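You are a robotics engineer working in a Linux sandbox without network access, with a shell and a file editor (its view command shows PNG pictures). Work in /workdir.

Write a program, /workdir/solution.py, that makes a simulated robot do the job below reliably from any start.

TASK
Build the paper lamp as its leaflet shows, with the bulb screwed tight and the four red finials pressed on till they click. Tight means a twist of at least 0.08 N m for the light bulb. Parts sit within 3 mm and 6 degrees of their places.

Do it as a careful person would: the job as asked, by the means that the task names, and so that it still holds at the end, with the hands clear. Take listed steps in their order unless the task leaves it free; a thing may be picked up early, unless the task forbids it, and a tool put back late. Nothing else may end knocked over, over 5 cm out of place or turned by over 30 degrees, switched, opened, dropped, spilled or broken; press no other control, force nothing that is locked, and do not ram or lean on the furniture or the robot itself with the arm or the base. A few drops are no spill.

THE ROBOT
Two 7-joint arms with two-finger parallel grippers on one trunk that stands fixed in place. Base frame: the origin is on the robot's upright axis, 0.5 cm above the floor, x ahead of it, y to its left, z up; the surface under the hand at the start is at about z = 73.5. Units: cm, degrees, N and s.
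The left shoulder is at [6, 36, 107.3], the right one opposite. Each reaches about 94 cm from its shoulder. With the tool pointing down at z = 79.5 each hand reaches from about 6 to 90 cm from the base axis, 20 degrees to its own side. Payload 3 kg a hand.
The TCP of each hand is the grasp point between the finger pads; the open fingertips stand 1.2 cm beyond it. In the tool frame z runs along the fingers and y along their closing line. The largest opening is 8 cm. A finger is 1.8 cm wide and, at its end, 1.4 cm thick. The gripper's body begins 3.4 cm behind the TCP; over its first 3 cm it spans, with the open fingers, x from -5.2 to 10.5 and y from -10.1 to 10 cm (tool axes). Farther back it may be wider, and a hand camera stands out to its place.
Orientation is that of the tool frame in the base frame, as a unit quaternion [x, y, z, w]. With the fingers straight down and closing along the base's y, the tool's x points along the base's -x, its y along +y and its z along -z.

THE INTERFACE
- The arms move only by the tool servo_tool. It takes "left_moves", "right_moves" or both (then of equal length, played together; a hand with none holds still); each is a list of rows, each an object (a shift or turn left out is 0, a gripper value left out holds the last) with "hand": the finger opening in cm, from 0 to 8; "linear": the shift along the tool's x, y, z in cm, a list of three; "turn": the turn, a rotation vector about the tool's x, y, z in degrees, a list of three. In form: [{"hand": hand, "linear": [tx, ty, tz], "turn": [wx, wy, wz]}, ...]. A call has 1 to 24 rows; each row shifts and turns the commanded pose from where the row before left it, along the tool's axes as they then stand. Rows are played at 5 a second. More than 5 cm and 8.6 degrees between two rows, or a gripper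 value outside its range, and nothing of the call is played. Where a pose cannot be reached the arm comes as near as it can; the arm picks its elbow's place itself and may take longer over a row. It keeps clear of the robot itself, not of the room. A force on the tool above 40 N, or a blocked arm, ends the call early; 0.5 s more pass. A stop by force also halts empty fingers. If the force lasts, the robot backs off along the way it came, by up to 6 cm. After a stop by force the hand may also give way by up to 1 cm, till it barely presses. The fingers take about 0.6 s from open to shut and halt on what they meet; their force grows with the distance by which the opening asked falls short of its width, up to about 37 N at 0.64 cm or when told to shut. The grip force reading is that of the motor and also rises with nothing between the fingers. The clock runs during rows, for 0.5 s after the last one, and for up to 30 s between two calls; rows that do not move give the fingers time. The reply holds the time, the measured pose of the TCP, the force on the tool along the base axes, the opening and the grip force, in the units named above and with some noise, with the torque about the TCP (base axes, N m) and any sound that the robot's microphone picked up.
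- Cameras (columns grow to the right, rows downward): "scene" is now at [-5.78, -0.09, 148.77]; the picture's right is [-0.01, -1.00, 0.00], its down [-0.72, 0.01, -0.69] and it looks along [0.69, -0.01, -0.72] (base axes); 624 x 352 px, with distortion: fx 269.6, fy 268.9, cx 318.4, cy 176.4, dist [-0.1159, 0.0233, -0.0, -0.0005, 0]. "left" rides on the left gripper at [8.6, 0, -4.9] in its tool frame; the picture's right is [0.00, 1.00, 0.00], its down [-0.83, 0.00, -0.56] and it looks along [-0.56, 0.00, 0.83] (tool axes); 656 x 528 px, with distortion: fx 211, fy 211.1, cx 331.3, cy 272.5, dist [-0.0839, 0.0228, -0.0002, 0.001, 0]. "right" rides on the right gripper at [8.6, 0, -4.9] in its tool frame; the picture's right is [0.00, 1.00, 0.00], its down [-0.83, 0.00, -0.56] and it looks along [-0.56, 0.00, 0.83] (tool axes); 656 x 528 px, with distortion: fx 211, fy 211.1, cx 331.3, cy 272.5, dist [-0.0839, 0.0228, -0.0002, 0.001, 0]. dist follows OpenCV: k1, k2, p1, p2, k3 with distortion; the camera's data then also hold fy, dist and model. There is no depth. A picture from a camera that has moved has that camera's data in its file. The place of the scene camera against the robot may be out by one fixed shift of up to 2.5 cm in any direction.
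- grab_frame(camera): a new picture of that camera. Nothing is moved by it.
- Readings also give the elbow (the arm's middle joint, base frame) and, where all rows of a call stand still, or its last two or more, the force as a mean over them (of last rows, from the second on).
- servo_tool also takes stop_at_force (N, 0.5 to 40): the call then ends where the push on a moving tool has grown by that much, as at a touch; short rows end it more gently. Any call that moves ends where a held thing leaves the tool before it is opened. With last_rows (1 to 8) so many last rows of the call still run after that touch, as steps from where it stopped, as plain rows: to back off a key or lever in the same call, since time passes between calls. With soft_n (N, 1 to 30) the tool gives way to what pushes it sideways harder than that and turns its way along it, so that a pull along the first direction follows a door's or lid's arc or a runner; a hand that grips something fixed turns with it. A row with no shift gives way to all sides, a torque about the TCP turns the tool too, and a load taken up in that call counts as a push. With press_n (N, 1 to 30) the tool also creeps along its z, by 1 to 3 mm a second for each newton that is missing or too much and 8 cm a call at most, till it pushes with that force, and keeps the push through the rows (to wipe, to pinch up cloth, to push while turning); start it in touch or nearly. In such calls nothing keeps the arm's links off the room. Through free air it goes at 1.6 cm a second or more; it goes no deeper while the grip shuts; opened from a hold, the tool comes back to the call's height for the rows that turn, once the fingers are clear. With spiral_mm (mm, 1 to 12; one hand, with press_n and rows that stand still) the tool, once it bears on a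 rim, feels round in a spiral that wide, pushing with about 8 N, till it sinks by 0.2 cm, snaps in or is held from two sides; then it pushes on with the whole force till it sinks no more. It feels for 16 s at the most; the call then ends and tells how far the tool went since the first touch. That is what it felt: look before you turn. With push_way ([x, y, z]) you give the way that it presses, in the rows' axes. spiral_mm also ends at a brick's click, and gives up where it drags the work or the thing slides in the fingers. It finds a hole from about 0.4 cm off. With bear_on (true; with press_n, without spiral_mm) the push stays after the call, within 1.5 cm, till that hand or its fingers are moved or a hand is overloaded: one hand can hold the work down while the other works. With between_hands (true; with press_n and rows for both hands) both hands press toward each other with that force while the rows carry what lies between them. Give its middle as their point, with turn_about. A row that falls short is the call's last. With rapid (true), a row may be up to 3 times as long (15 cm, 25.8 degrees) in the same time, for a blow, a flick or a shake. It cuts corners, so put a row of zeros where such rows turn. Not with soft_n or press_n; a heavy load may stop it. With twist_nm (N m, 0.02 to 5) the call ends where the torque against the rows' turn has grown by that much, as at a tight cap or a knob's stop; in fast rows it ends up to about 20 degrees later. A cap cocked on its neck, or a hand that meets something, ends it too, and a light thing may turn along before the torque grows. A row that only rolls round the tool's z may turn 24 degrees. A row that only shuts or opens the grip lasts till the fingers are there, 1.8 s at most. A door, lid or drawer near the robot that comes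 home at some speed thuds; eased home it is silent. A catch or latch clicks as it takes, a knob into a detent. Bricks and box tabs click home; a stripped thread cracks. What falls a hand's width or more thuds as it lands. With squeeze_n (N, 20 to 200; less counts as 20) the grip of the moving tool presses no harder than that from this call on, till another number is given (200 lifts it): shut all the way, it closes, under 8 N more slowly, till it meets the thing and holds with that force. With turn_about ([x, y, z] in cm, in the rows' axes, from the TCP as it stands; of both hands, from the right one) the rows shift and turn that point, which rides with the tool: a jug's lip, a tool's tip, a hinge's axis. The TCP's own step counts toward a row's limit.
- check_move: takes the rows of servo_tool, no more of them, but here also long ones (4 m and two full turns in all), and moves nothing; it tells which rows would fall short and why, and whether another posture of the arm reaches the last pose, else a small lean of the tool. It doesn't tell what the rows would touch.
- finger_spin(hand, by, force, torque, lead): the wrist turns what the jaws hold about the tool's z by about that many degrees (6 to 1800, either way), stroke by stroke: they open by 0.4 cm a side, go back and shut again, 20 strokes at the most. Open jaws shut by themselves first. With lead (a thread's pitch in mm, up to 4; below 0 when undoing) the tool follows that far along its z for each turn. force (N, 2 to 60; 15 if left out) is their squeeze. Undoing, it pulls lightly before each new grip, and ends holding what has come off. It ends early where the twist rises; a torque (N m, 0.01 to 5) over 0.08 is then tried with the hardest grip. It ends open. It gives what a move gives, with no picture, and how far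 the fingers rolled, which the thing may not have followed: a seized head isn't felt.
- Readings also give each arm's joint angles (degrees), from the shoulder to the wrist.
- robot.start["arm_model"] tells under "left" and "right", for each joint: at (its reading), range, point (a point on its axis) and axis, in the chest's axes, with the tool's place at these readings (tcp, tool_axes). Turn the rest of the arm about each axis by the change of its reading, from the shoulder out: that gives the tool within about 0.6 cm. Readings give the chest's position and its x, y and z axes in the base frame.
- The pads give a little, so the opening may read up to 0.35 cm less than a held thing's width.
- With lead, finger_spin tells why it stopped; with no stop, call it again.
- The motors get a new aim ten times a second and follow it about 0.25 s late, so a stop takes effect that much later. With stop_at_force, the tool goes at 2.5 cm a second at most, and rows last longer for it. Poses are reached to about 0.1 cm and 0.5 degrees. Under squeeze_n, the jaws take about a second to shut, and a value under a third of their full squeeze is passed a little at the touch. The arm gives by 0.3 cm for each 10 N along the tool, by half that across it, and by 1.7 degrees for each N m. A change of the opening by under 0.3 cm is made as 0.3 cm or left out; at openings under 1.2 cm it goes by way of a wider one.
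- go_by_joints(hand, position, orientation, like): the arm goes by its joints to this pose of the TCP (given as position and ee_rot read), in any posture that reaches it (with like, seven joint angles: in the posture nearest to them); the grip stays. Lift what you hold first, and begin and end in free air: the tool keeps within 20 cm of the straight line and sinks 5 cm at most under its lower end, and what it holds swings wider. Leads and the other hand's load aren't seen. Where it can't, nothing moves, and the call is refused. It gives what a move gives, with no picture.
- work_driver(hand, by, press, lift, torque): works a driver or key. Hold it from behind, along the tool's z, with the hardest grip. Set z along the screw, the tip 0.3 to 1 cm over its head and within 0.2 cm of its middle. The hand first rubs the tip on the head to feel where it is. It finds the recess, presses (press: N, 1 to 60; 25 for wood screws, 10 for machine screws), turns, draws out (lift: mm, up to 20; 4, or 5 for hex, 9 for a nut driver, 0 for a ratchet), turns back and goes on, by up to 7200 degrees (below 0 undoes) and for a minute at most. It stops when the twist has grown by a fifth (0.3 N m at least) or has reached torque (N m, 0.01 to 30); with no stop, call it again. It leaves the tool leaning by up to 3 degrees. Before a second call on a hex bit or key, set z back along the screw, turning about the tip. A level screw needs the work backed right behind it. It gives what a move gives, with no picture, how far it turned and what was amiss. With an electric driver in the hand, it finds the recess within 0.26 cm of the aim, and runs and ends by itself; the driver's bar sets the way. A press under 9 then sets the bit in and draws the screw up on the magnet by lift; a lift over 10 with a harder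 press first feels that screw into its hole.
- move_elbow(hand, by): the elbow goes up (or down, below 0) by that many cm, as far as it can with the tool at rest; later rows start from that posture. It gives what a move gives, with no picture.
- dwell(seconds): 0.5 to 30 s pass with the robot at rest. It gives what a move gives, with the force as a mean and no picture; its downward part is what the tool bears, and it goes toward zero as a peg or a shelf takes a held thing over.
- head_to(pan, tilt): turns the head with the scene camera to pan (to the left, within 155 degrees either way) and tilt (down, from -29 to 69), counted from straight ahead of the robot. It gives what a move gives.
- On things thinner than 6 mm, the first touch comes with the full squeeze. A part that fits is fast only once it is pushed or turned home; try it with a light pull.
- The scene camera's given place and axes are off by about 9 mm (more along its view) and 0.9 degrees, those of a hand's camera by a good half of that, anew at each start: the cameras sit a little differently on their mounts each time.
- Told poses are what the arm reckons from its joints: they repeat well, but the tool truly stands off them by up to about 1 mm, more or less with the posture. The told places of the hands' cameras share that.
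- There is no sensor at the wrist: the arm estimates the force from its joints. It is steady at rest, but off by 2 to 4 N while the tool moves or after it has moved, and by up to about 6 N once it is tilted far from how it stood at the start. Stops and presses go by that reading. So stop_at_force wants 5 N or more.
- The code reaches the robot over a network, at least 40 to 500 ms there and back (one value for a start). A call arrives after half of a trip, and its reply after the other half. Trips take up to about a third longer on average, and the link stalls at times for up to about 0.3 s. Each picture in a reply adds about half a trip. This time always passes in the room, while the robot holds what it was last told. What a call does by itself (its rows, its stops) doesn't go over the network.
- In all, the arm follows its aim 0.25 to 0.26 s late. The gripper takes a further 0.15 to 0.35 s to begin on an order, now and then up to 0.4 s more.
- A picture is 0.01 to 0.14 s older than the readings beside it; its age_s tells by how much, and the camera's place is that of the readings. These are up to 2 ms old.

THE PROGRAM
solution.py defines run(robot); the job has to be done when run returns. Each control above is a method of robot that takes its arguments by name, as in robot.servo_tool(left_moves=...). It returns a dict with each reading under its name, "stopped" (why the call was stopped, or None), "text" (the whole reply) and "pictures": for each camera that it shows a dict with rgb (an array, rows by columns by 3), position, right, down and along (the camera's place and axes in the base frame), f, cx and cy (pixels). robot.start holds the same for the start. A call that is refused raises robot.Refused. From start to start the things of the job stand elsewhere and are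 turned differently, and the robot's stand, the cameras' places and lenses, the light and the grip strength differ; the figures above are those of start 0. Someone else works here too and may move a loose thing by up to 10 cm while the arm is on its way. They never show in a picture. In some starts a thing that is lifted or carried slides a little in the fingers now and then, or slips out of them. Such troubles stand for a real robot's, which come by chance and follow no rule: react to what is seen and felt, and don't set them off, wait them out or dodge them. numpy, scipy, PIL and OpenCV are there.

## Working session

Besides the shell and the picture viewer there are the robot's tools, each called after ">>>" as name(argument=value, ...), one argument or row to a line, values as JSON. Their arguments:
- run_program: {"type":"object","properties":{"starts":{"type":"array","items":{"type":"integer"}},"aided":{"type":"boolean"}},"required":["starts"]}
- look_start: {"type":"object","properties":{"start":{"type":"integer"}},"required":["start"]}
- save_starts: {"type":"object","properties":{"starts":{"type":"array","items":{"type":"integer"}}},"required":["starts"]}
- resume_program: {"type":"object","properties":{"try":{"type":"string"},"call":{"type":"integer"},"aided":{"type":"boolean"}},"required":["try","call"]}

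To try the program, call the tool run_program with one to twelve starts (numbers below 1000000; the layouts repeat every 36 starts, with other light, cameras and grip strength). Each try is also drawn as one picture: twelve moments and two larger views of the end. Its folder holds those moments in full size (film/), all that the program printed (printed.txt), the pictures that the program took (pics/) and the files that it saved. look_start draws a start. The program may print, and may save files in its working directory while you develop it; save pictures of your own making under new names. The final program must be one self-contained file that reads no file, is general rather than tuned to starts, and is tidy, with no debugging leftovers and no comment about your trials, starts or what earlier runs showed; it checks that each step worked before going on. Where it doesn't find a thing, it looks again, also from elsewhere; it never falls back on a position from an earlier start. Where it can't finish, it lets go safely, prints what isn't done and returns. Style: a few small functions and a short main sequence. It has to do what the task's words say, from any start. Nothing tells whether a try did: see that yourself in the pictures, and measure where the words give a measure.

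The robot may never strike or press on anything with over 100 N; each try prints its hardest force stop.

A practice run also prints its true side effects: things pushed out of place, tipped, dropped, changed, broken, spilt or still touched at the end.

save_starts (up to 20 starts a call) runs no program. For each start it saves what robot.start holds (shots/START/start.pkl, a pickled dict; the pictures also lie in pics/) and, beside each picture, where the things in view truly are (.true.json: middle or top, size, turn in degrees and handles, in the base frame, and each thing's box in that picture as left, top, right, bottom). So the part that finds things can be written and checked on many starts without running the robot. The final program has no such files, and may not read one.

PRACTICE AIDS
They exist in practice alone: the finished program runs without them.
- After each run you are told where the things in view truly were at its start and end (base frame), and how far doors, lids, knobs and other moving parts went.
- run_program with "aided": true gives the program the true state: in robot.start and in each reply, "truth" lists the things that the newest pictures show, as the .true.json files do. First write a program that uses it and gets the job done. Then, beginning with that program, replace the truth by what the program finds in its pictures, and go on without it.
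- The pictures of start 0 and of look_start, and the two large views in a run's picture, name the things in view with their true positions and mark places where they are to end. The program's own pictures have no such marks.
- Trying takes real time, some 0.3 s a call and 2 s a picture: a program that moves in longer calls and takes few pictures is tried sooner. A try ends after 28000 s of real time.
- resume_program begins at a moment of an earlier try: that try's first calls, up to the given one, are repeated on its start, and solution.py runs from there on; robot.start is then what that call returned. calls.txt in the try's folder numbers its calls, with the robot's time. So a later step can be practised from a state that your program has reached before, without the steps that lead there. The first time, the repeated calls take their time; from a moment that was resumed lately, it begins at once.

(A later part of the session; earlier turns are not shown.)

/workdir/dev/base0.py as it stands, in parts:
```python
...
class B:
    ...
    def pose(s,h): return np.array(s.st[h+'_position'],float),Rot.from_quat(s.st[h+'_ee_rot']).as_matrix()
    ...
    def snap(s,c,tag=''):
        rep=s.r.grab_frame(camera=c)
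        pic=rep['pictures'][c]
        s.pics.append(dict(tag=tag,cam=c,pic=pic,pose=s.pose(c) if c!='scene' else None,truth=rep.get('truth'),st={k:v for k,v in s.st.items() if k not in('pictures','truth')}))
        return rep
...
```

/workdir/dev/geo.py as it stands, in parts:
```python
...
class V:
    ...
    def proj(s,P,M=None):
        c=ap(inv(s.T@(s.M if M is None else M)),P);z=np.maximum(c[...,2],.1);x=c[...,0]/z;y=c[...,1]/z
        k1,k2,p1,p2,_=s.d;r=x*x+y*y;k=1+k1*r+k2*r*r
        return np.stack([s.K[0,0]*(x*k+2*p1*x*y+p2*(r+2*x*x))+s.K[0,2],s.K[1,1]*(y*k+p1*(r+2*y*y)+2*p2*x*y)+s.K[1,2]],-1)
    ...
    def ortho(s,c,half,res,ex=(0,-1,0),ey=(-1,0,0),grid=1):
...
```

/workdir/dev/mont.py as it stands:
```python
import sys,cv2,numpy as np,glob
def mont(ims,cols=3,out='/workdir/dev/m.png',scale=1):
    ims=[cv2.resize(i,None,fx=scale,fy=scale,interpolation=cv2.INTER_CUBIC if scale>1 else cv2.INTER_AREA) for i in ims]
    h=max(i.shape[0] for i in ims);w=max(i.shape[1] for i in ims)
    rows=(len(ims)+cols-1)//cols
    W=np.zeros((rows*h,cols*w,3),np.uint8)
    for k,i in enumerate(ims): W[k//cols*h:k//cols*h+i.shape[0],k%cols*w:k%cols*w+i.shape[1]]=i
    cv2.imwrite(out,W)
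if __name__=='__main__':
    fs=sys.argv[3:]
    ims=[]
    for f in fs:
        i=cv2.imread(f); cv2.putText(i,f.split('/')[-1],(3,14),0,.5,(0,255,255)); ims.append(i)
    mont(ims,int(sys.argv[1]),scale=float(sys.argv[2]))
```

View /workdir/dev/m.png

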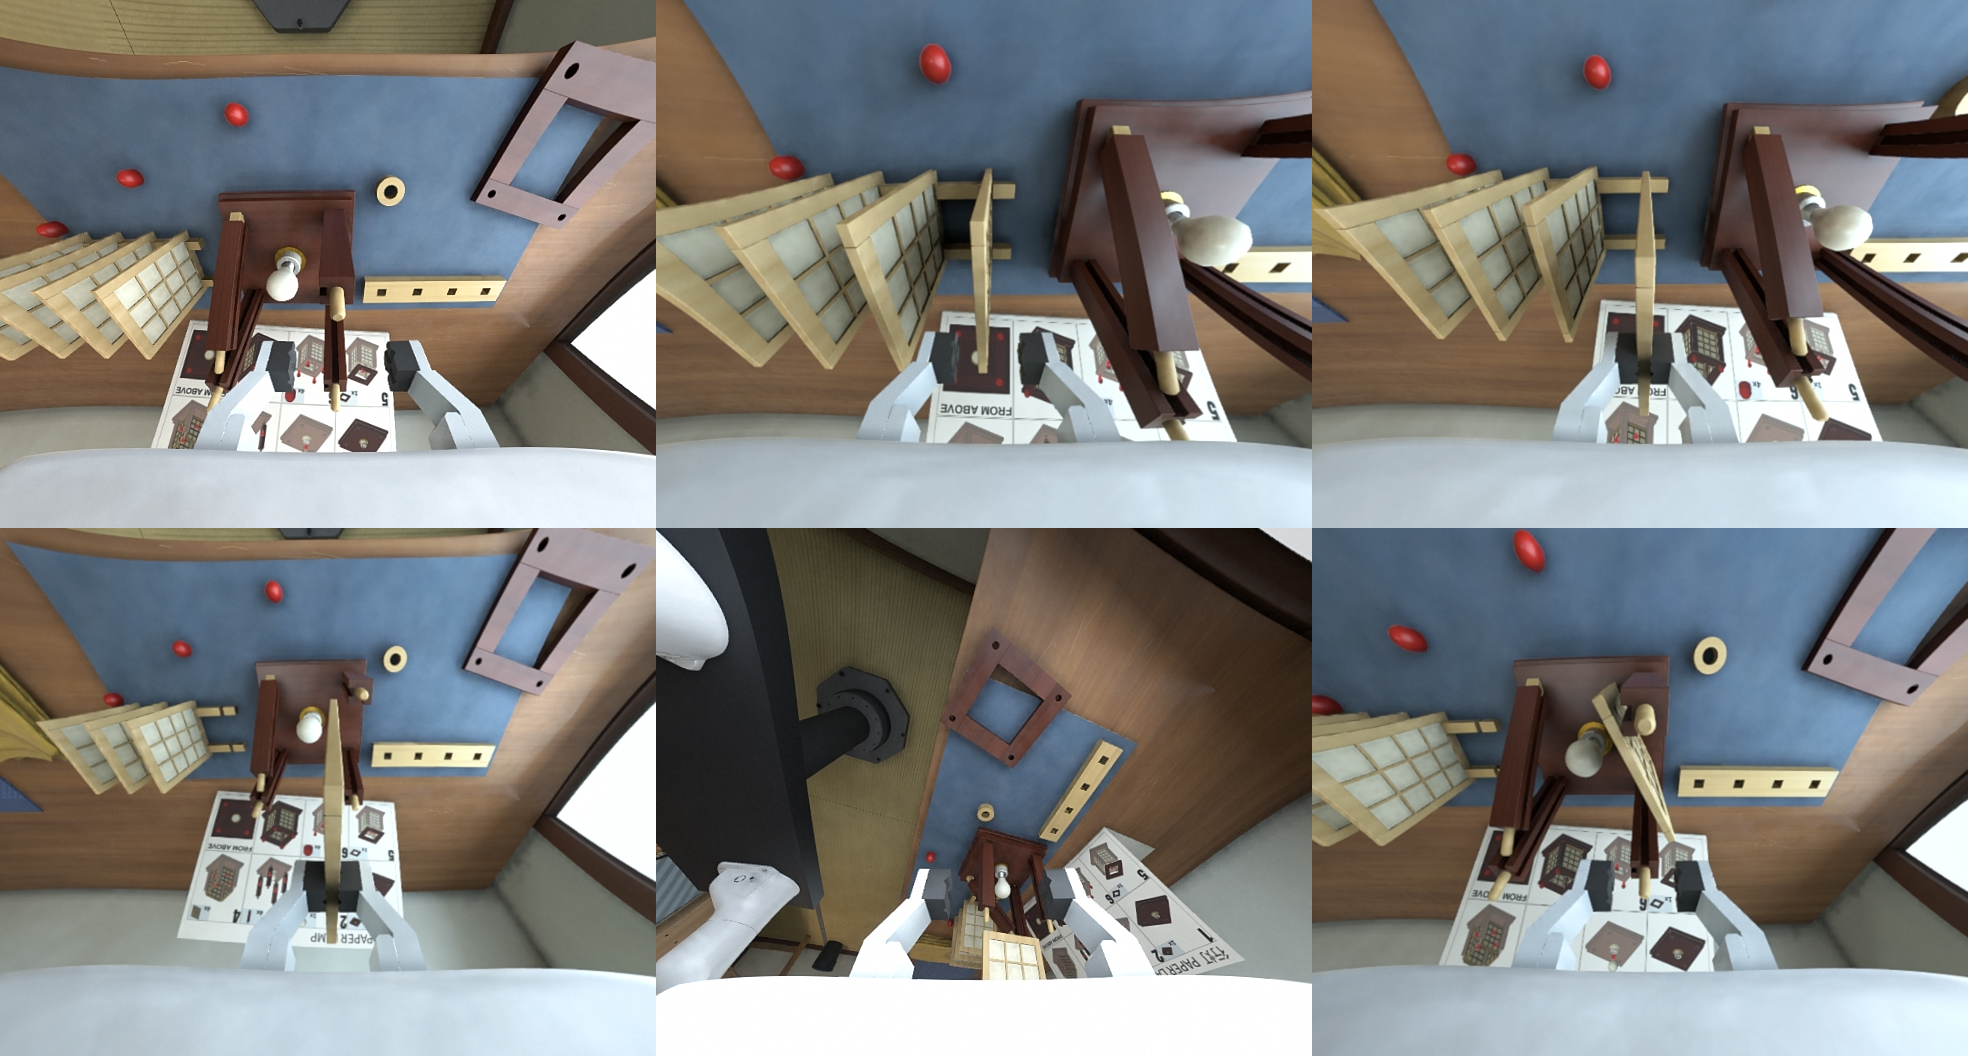

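```bash
cd /workdir && cat dev/base0.py > solution.py && cat >> solution.py <<'E'
def unit(v): return v/np.linalg.norm(v,axis=-1,keepdims=True)
def mk(s,q):
    z=unit(q[3:6]);d=np.array([6,36*s,107.3])-q[:3]+20.7*z
    i=unit(d-(d@z)*z);a=np.radians(s*q[6])
    x=np.cos(a)*i-np.sin(a)*np.cross(z,i)
    return q[:3],np.c_[x,np.cross(z,x),z],np.linalg.norm(d-8.8*i)
def run(robot):
    b=B(robot);rng=np.random.default_rng(0);out=[]
    pic=b.snap('left')['pictures']['left'];print({k:v for k,v in pic.items() if k!='rgb'})
    while len(out)<400:
        s=rng.choice([1,-1]);h='left' if s>0 else 'right'
        p0,R0=b.pose(h)
        d=np.array([6,36*s,107.3])-p0
        q0=np.r_[p0,R0[:,2],s*np.degrees(np.arctan2(d@R0[:,1],d@R0[:,0]))]
        t=np.radians(rng.uniform(0,60));a=rng.uniform(-np.pi,np.pi)
        q=np.r_[rng.uniform(35,90),s*rng.uniform(-25,50),rng.uniform(77,112),np.sin(t)*np.cos(a),np.sin(t)*np.sin(a),-np.cos(t),rng.uniform(-215,125)]
        st=mk(s,q)[2]
        if st>73 or (st<64 and rng.random()<.6): continue
        rows=[];p,R=p0,R0
        for k in range(1,7):
            p1,R1,_=mk(s,q0+(q-q0)*k/6)
            rows.append(dict(linear=(R.T@(p1-p)).tolist(),turn=Rot.from_matrix(R.T@R1).as_rotvec(degrees=True).tolist()));p,R=p1,R1
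        t0=time.time();r=robot.check_move(**{h+'_moves':rows})
        out.append((s,q,st,r,time.time()-t0))
    pickle.dump(out,open('chk.pkl','wb'))
    print(robot.dwell(seconds=.5)['clock'])
E
```

```text
(no output)
```

>>> run_program(
  starts=[1],
  aided=true,
)

```text
start 1: the program ran to its end; ended at 90 s after 402 calls; force stops 0; side effects: none; picture: runs/010_start1/film.png
truly, at the start (base frame, cm): lamp plinth middle [69.8, 3.6, 78.3], turned -90.0 degrees; grooved post middle [77.4, 36.5, 85.2], turned -90.0 degrees; grooved post middle [77.4, 30.3, 85.2], turned 0.0 degrees; grooved post middle [77.4, 24.1, 85.2], turned 0.0 degrees; grooved post middle [77.3, 17.9, 85.2], turned -90.0 degrees; paper panel middle [71.7, -13.2, 83.2], turned 180.0 degrees; paper panel middle [71.7, -18.8, 83.2], turned 180.0 degrees; paper panel middle [71.6, -24.4, 83.2], turned 180.0 degrees; paper panel middle [71.6, -30.0, 83.2], turned 180.0 degrees; top frame middle [56.4, 38.4, 76.4], turned -104.0 degrees; light bulb middle [54.4, 4.8, 77.2], turned -100.0 degrees; red finial middle [65.4, -33.1, 76.9], turned -62.0 degrees; red finial middle [52.3, -1.1, 76.9], turned -148.0 degrees; red finial middle [58.5, -17.1, 76.9], turned -54.0 degrees; red finial middle [80.2, -26.4, 76.9], turned 44.0 degrees; blue work board middle [65.8, 3.6, 76.0], turned -90.0 degrees
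truly, at the end (base frame, cm): lamp plinth middle [69.8, 3.6, 78.3], turned -90.0 degrees; grooved post middle [77.4, 36.5, 85.2], turned -90.0 degrees; grooved post middle [77.4, 30.3, 85.2], turned 0.0 degrees; grooved post middle [77.4, 24.1, 85.2], turned 0.0 degrees; grooved post middle [77.3, 17.9, 85.2], turned -90.0 degrees; paper panel middle [71.7, -13.2, 83.2], turned 180.0 degrees; paper panel middle [71.7, -18.8, 83.2], turned 180.0 degrees; paper panel middle [71.6, -24.4, 83.2], turned 180.0 degrees; paper panel middle [71.6, -30.0, 83.2], turned 180.0 degrees; top frame middle [56.4, 38.4, 76.4], turned -104.0 degrees; light bulb middle [54.4, 4.8, 77.2], turned -100.0 degrees; red finial middle [65.4, -33.1, 76.9], turned -62.0 degrees; red finial middle [52.3, -1.1, 76.9], turned -148.0 degrees; red finial middle [58.5, -17.1, 76.9], turned -54.0 degrees; red finial middle [80.2, -26.4, 76.9], turned 44.0 degrees; blue work board middle [65.8, 3.6, 76.0], turned -90.0 degrees
{'position': array([ 46.79,  37.64, 107.83]), 'right': array([ 8.e-04,  1.e+00, -3.e-04]), 'down': array([ 8.269e-01, -5.000e-04,  5.623e-01]), 'along': array([ 5.623e-01, -7.000e-04, -8.269e-01]), 'f': 211.0, 'cx': 331.3, 'cy': 272.5, 'fy': 211.1, 'dist': array([-0.0839,  0.0228, -0.0002,  0.001 ,  0.    ]), 'model': 'radial', 'age_s': 0.038}
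89.9
```

```bash
cd /workdir && python3 - <<'E'
import pickle,numpy as np,re,collections
np.set_printoptions(precision=2,suppress=True,linewidth=200)
O=pickle.load(open('runs/010_start1/chk.pkl','rb'))
print(np.mean([o[4] for o in O]))
C=collections.Counter(re.sub(r'-?[\d.]+','#',o[3]['text'])[:400] for o in O)
for k,v in C.most_common(8): print(v,repr(k))
print(O[0][3].keys())
bad=[o for o in O if 'short' in o[3]['text']]
print(bad[0][3])
E
```

```text
0.158132803440094
367 'every row is in reach'
9 'left hand would fall short: row # (row #: the arm would meet the other arm; short by # cm and # degrees; no clear posture reaches the last pose from here; it does with the tool turned by [#, #, #] degrees about the base axes)'
6 'right hand would fall short: row # (row #: the arm is stretched; short by # cm and # degrees; no clear posture reaches the last pose from here; it does with the tool turned by [#, #, #] degrees about the base axes)'
5 'right hand would fall short: row # (row #: the arm would meet the other arm; short by # cm and # degrees; no clear posture reaches the last pose from here; it does with the tool turned by [#, #, #] degrees about the base axes)'
4 'left hand would fall short: row #, # (row #: the arm would meet the other arm; short by # cm and # degrees; no clear posture reaches the last pose from here; it does with the tool turned by [#, #, #] degrees about the base axes)'
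3 'right hand would fall short: row # (row #: the arm is stretched; short by # cm and # degrees; no clear posture reaches the last pose from here)'
2 'left hand would fall short: row # (row #: the arm is stretched; short by # cm and # degrees; no clear posture reaches the last pose from here; it does with the tool turned by [#, #, #] degrees about the base axes)'
1 'right hand would fall short: row #, # (row #: the arm would meet the other arm; short by # cm and # degrees; no clear posture reaches the last pose from here; it does with the tool turned by [#, #, #] degrees about the base axes)'
dict_keys(['stopped', 'text', 'every row is in reach', 'truth', 'pictures'])
{'stopped': None, 'text': 'left hand would fall short: row 6 (row 6: the arm would meet the other arm; short by 7.7 cm and 10.0 degrees; no clear posture reaches the last pose from here; it does with the tool turned by [-18.0, -24.0, 2.0] degrees about the base axes)', 'left hand would fall short': 'row 6 (row 6: the arm would meet the other arm; short by 7.7 cm and 10.0 degrees; no clear posture reaches the last pose from here; it does with the tool turned by [-18.0, -24.0, 2.0] degrees about the base axes)', 'truth': [{'name': 'lamp plinth', 'centre': [69.8, 3.6, 78.3], 'size': [18.0, 18.0, 5.3], 'yaw': -90.0, 'tilt': 0, 'foot_top_z': [75.7, 81.0]}, {'name': 'grooved post', 'centre': [77.4, 36.5, 85.2], 'size': [2.4, 2.4, 18.9], 'yaw': -90.0, 'tilt': 0, 'foot_top_z': [75.8, 94.7]}, {'name': 'grooved post', 'centre': [77.4, 30.3, 85.2], 'size': [2.4, 2.4, 18.9], 'yaw': 0.0, 'tilt': 0, 'foot_top_z': [75.8, 94.7]}, {'name': 'grooved post', 'centre': [77.4, 24.1, 85.2], 'size': [2.4, 2.4, 18.9], 'yaw': 0.0, 'tilt': 0, 'foot_top_z': [75.8, 94.7]}, {'name': 'grooved post', 'centre': [77.3, 17.9, 85.2], 'size':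 [2.4, 2.4, 18.9], 'yaw': -90.0, 'tilt': 0, 'foot_top_z': [75.8, 94.7]}, {'name': 'paper panel', 'centre': [71.7, -13.2, 83.2], 'size': [10.9, 0.6, 14.9], 'yaw': 180.0, 'tilt': 2, 'foot_top_z': [75.7, 90.6]}, {'name': 'paper panel', 'centre': [71.7, -18.8, 83.2], 'size': [10.9, 0.6, 14.9], 'yaw': 180.0, 'tilt': 2, 'foot_top_z': [75.7, 90.6]}, {'name': 'paper panel', 'centre': [71.6, -24.4, 83.2], 'size': [10.9, 0.6, 14.9], 'yaw': 180.0, 'tilt': 2, 'foot_top_z': [75.7, 90.6]}, {'name': 'paper panel', 'centre': [71.6, -30.0, 83.2], 'size': [10.9, 0.6, 14.9], 'yaw': 180.0, 'tilt': 2, 'foot_top_z': [75.7, 90.6]}, {'name': 'top frame', 'centre': [56.4, 38.4, 76.4], 'size': [15.6, 15.6, 1.4], 'yaw': -104.0, 'tilt': 0, 'foot_top_z': [75.7, 77.1]}, {'name': 'light bulb', 'centre': [54.4, 4.8, 77.2], 'size': [3.7, 3.7, 6.6], 'yaw': -100.0, 'tilt': 76, 'foot_top_z': [74.6, 79.8]}, {'name': 'red finial', 'centre': [65.4, -33.1, 76.9], 'size': [2.2, 2.2, 2.5], 'yaw': -62.0, 'tilt': 0, 'foot_top_z': [75.7, 78.2]}, {'name': 'red finial', 'centre': [52.3, -1.1, 76.9], 'size': [2.2, 2.2, 2.5], 'yaw': -148.0, 'tilt': 0, 'foot_top_z': [75.7, 78.2]}, {'name': 'red finial', 'centre': [58.5, -17.1, 76.9], 'size': [2.2, 2.2, 2.5], 'yaw': -54.0, 'tilt': 0, 'foot_top_z': [75.7, 78.2]}, {'name': 'red finial', 'centre': [80.2, -26.4, 76.9], 'size': [2.2, 2.2, 2.5], 'yaw': 44.0, 'tilt': 0, 'foot_top_z': [75.7, 78.2]}, {'name': 'blue work board', 'centre': [65.8, 3.6, 76.0], 'size': [76.0, 34.0, 2.5], 'yaw': -90.0, 'tilt': 0, 'foot_top_z': [74.8, 77.3]}], 'pictures': {}}
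```

```bash
cd /workdir && python3 - <<'E'
import pickle,numpy as np,re,collections
np.set_printoptions(precision=1,suppress=True,linewidth=200)
O=pickle.load(open('runs/010_start1/chk.pkl','rb'))
for o in O:
    t=o[3]['text']
    if 'short' in t and 'other arm' not in t: print(o[0],o[1],round(o[2],1),t[t.find('('):][:75])
print(sorted(round(o[2],1) for o in O if 'short' not in o[3]['text'])[-20:])
r=sorted(round(o[1][6]) for o in O if 'short' not in o[3]['text']);print(r[:12],r[-12:])
E
```

```text
-1 [ 86.  -47.6  77.5   0.    0.1  -1.   78.6] 72.7 (row 6: the arm is stretched; short by 1.0 cm and 2.0 degrees; no clear pos
-1 [54.3 12.2 90.7 -0.8  0.  -0.7 41. ] 72.8 (row 6: the arm is stretched; short by 1.3 cm and 1.0 degrees; no clear pos
-1 [ 79.5  13.8  93.1   0.8  -0.3  -0.5 -56. ] 72.7 (row 6: the arm is stretched; short by 1.2 cm and 3.0 degrees; no clear pos
-1 [ 86.2 -35.2  90.4  -0.    0.2  -1.   50.6] 72.6 (row 6: the arm is stretched; short by 0.8 cm and 1.0 degrees; no clear pos
-1 [81.2  8.5 86.1  0.6 -0.3 -0.8 79.1] 72.8 (row 6: the arm is stretched; short by 1.0 cm and 1.0 degrees; no clear pos
-1 [ 68.5 -19.3  87.1  -0.6  -0.4  -0.7 122.3] 73.0 (row 6: joint 7 at its end (1 is at the shoulder); short by 1.0 cm and 5.0 
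1 [ 87.   23.5  80.    0.2   0.6  -0.8 -34.1] 72.4 (row 6: the arm is stretched; short by 0.5 cm and 1.0 degrees; no clear pos
-1 [  89.2   -4.2   82.7    0.7   -0.4   -0.5 -128.5] 72.9 (row 6: the arm is stretched; short by 1.3 cm and 6.0 degrees; no clear pos
1 [  76.5   38.7  103.5   -0.4   -0.2   -0.9 -103.3] 72.5 (row 6: the arm is stretched; short by 0.4 cm and 2.0 degrees; no clear pos
-1 [  77.3  -36.    87.    -0.4   -0.5   -0.8 -103. ] 72.3 (row 6: the arm is stretched; short by 0.5 cm and 2.0 degrees; no clear pos
-1 [ 79.8   6.9 111.7   0.3   0.2  -0.9  58.9] 72.7 (row 6: the arm is stretched; short by 1.2 cm and 1.0 degrees; no clear pos
-1 [ 63.1  18.6 105.8   0.    0.   -1.  -68.9] 72.6 (row 6: the arm is stretched; short by 1.0 cm and 2.0 degrees; no clear pos
[np.float64(71.0), np.float64(71.0), np.float64(71.0), np.float64(71.1), np.float64(71.1), np.float64(71.3), np.float64(71.4), np.float64(71.4), np.float64(71.5), np.float64(71.7), np.float64(71.7), np.float64(71.8), np.float64(71.8), np.float64(71.9), np.float64(71.9), np.float64(72.1), np.float64(72.1), np.float64(72.1), np.float64(72.1), np.float64(72.1)]
[-215, -214, -214, -211, -210, -208, -208, -205, -205, -205, -205, -203] [113, 114, 114, 115, 117, 118, 118, 119, 119, 121, 121, 123]
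```

```bash
cd /workdir/dev && cat > m4.py <<'E'
from geo import *
Ms=pickle.load(open('M5.pkl','rb'))
def get(r,i):
    d=pickle.load(open(f'/workdir/runs/00{r}_start1/views.pkl','rb'))[i];v=V(d['pic']);v.M=Ms[d['cam']];return v
if __name__=='__main__':
    ims=[]
    v=get(9,7);ims.append(v.ortho([77.3,27,77.2],14,.035))
    v=get(9,10);ims.append(v.ortho([71.7,-15,77.3],7,.0175))
    v=get(4,12);ims.append(v.ortho([71.7,-28,77.3],7,.0175))
    v=get(4,10);ims.append(v.ortho([71.7,-22,90.6],14,.035))
    mont(ims,2)
E
python3 m4.py
```

```text
(no output)
```

View /workdir/dev/m.png

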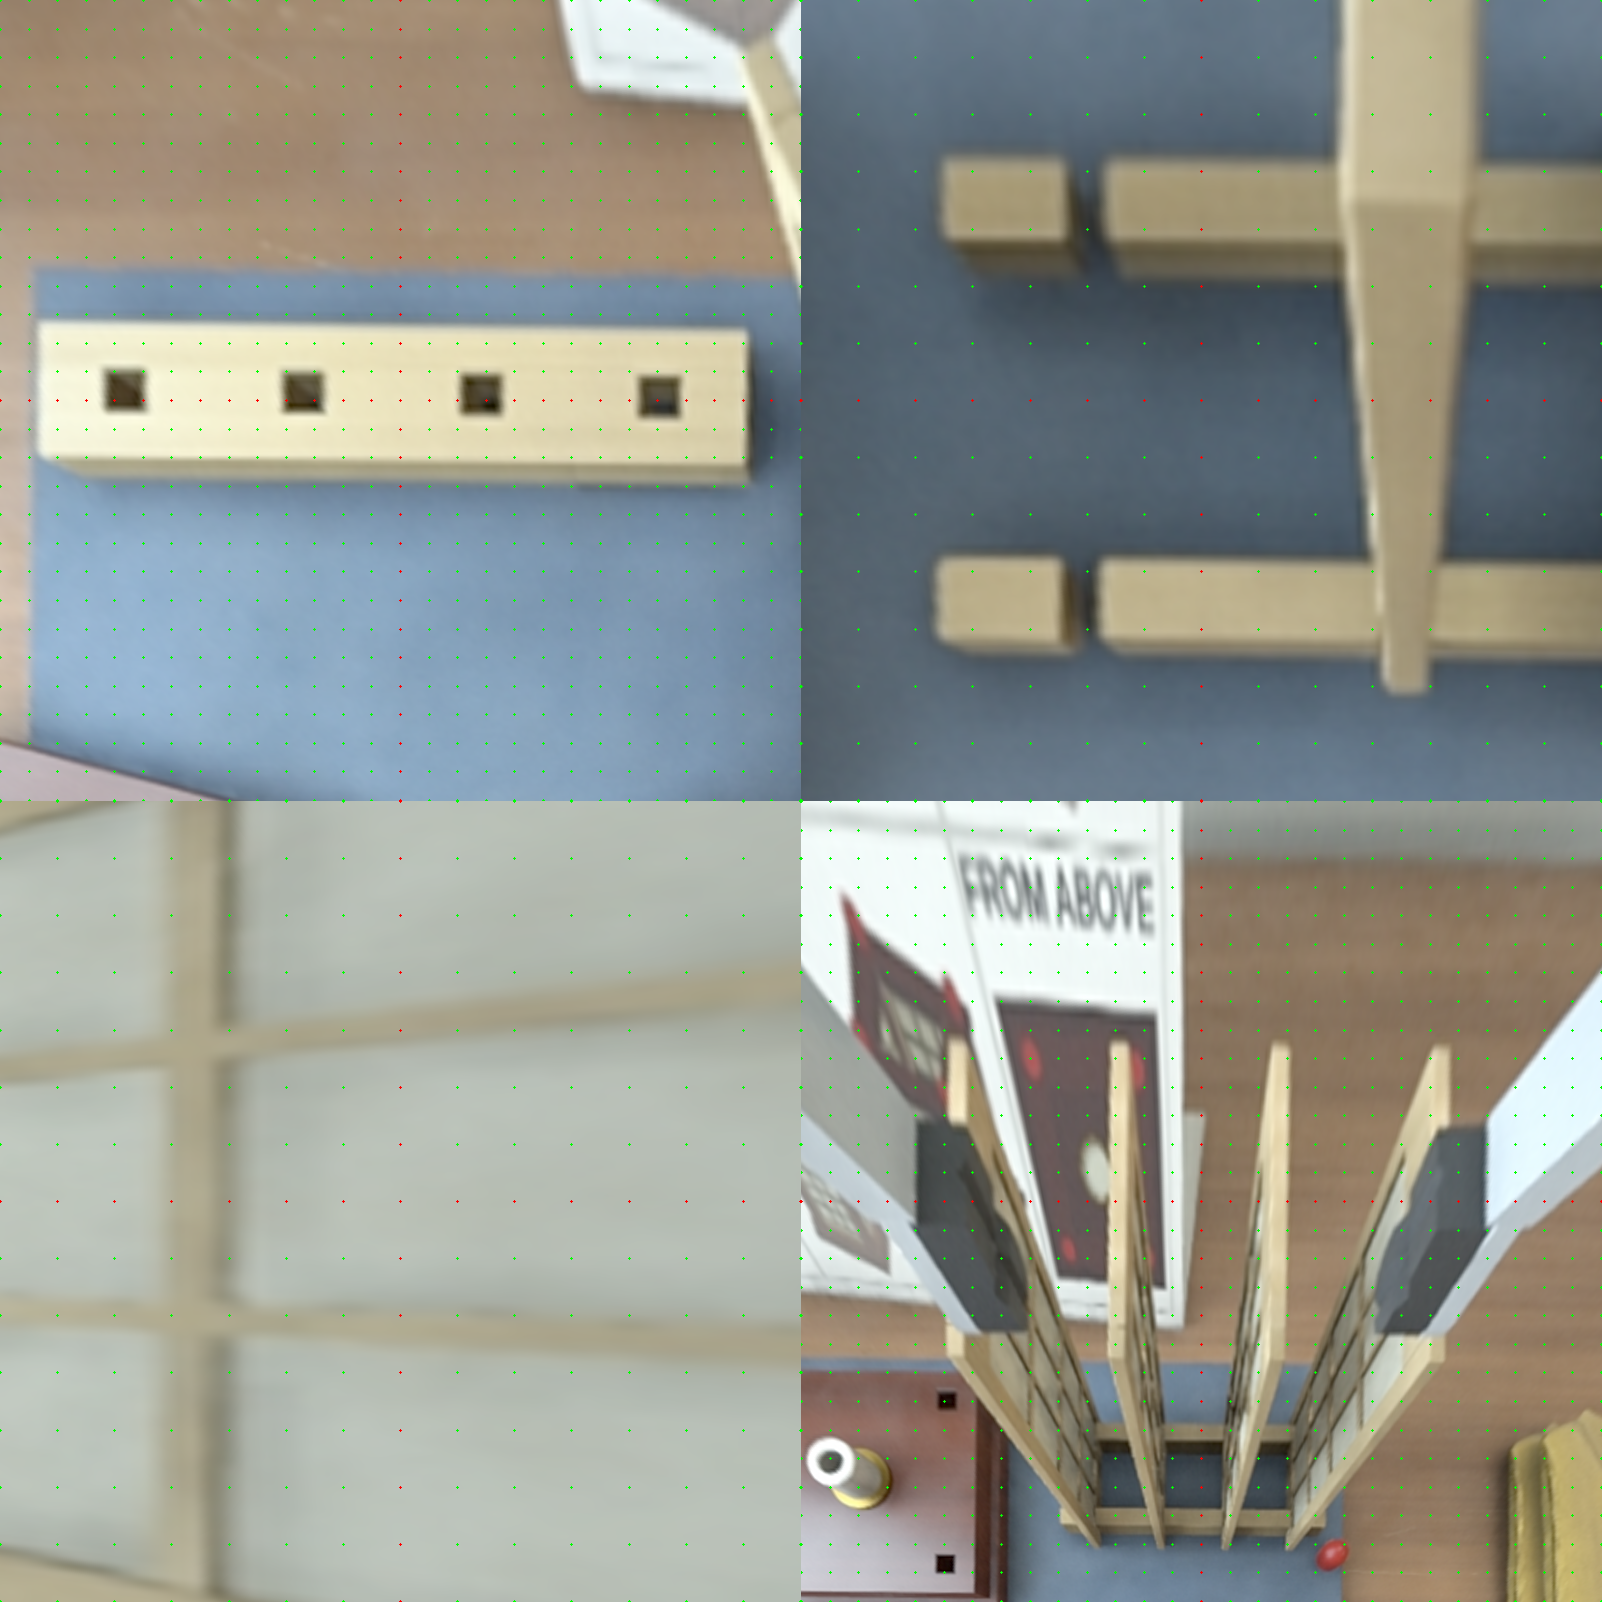

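```bash
cd /workdir/dev && cat > m5.py <<'E'
from m4 import *
D={r:pickle.load(open(f'/workdir/runs/00{r}_start1/views.pkl','rb')) for r in range(4,10)}
def best(name,n,key):
    L=[]
    for r in D:
        for i,d in enumerate(D[r]):
            if d['cam']=='scene':continue
            v=V(d['pic']);v.M=Ms[d['cam']]
            for t in d['truth']:
                if name in t['name']:
                    c=np.array(t['centre']);uv=v.proj(c[None])[0]
                    if 20<uv[0]<636 and 20<uv[1]<410: L.append((key(v,t,c-v.T[:3,3]),r,i,v,t))
    L.sort(key=lambda a:a[0]);return L[:n]
ims=[]
def side(v,c,half,res):
    d=c-v.T[:3,3];d[2]=0;d/=norm(d);return v.ortho(c,half,res,(d[1],-d[0],0),(0,0,-1),grid=.5)
for k,r,i,v,t in best('finial',2,lambda v,t,d:norm(d)*(.3+abs(d[2])/norm(d[:2]))):
    print(r,i,t['centre'],v.T[:3,3]);ims.append(side(v,np.array(t['centre']),2.5,.01))
for k,r,i,v,t in best('bulb',2,lambda v,t,d:norm(d)*(.3+abs(d[2])/norm(d[:2]))+t['tilt']*5):
    print(r,i,t['centre'],t['tilt'],v.T[:3,3]);ims.append(side(v,np.array(t['centre']),4,.016))
for k,r,i,v,t in best('post',2,lambda v,t,d:norm(d+[0,0,7])*(1+norm(d[:2])/abs(d[2]+7))+t['tilt']*5):
    print(r,i,t['centre'],t['yaw'],v.T[:3,3]);ims.append(v.ortho(np.array(t['centre'])+[0,0,6.95],2.5,.01,grid=.5))
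mont(ims,3)
E
python3 m5.py
```

```text
4 8 [58.5, -17.1, 76.9] [48.97  4.91 88.48]
7 3 [52.2, -1.1, 76.9] [75.47 10.17 88.83]
6 12 [69.8, 3.6, 83.5] 0 [60.78  6.81 82.04]
6 10 [69.8, 3.6, 83.5] 0 [60.78  6.76 81.94]
8 0 [77.3, 17.9, 85.2] -90.0 [76.16 18.41 97.78]
9 7 [63.6, 9.8, 86.9] -90.0 [ 61.19   9.88 104.77]
```

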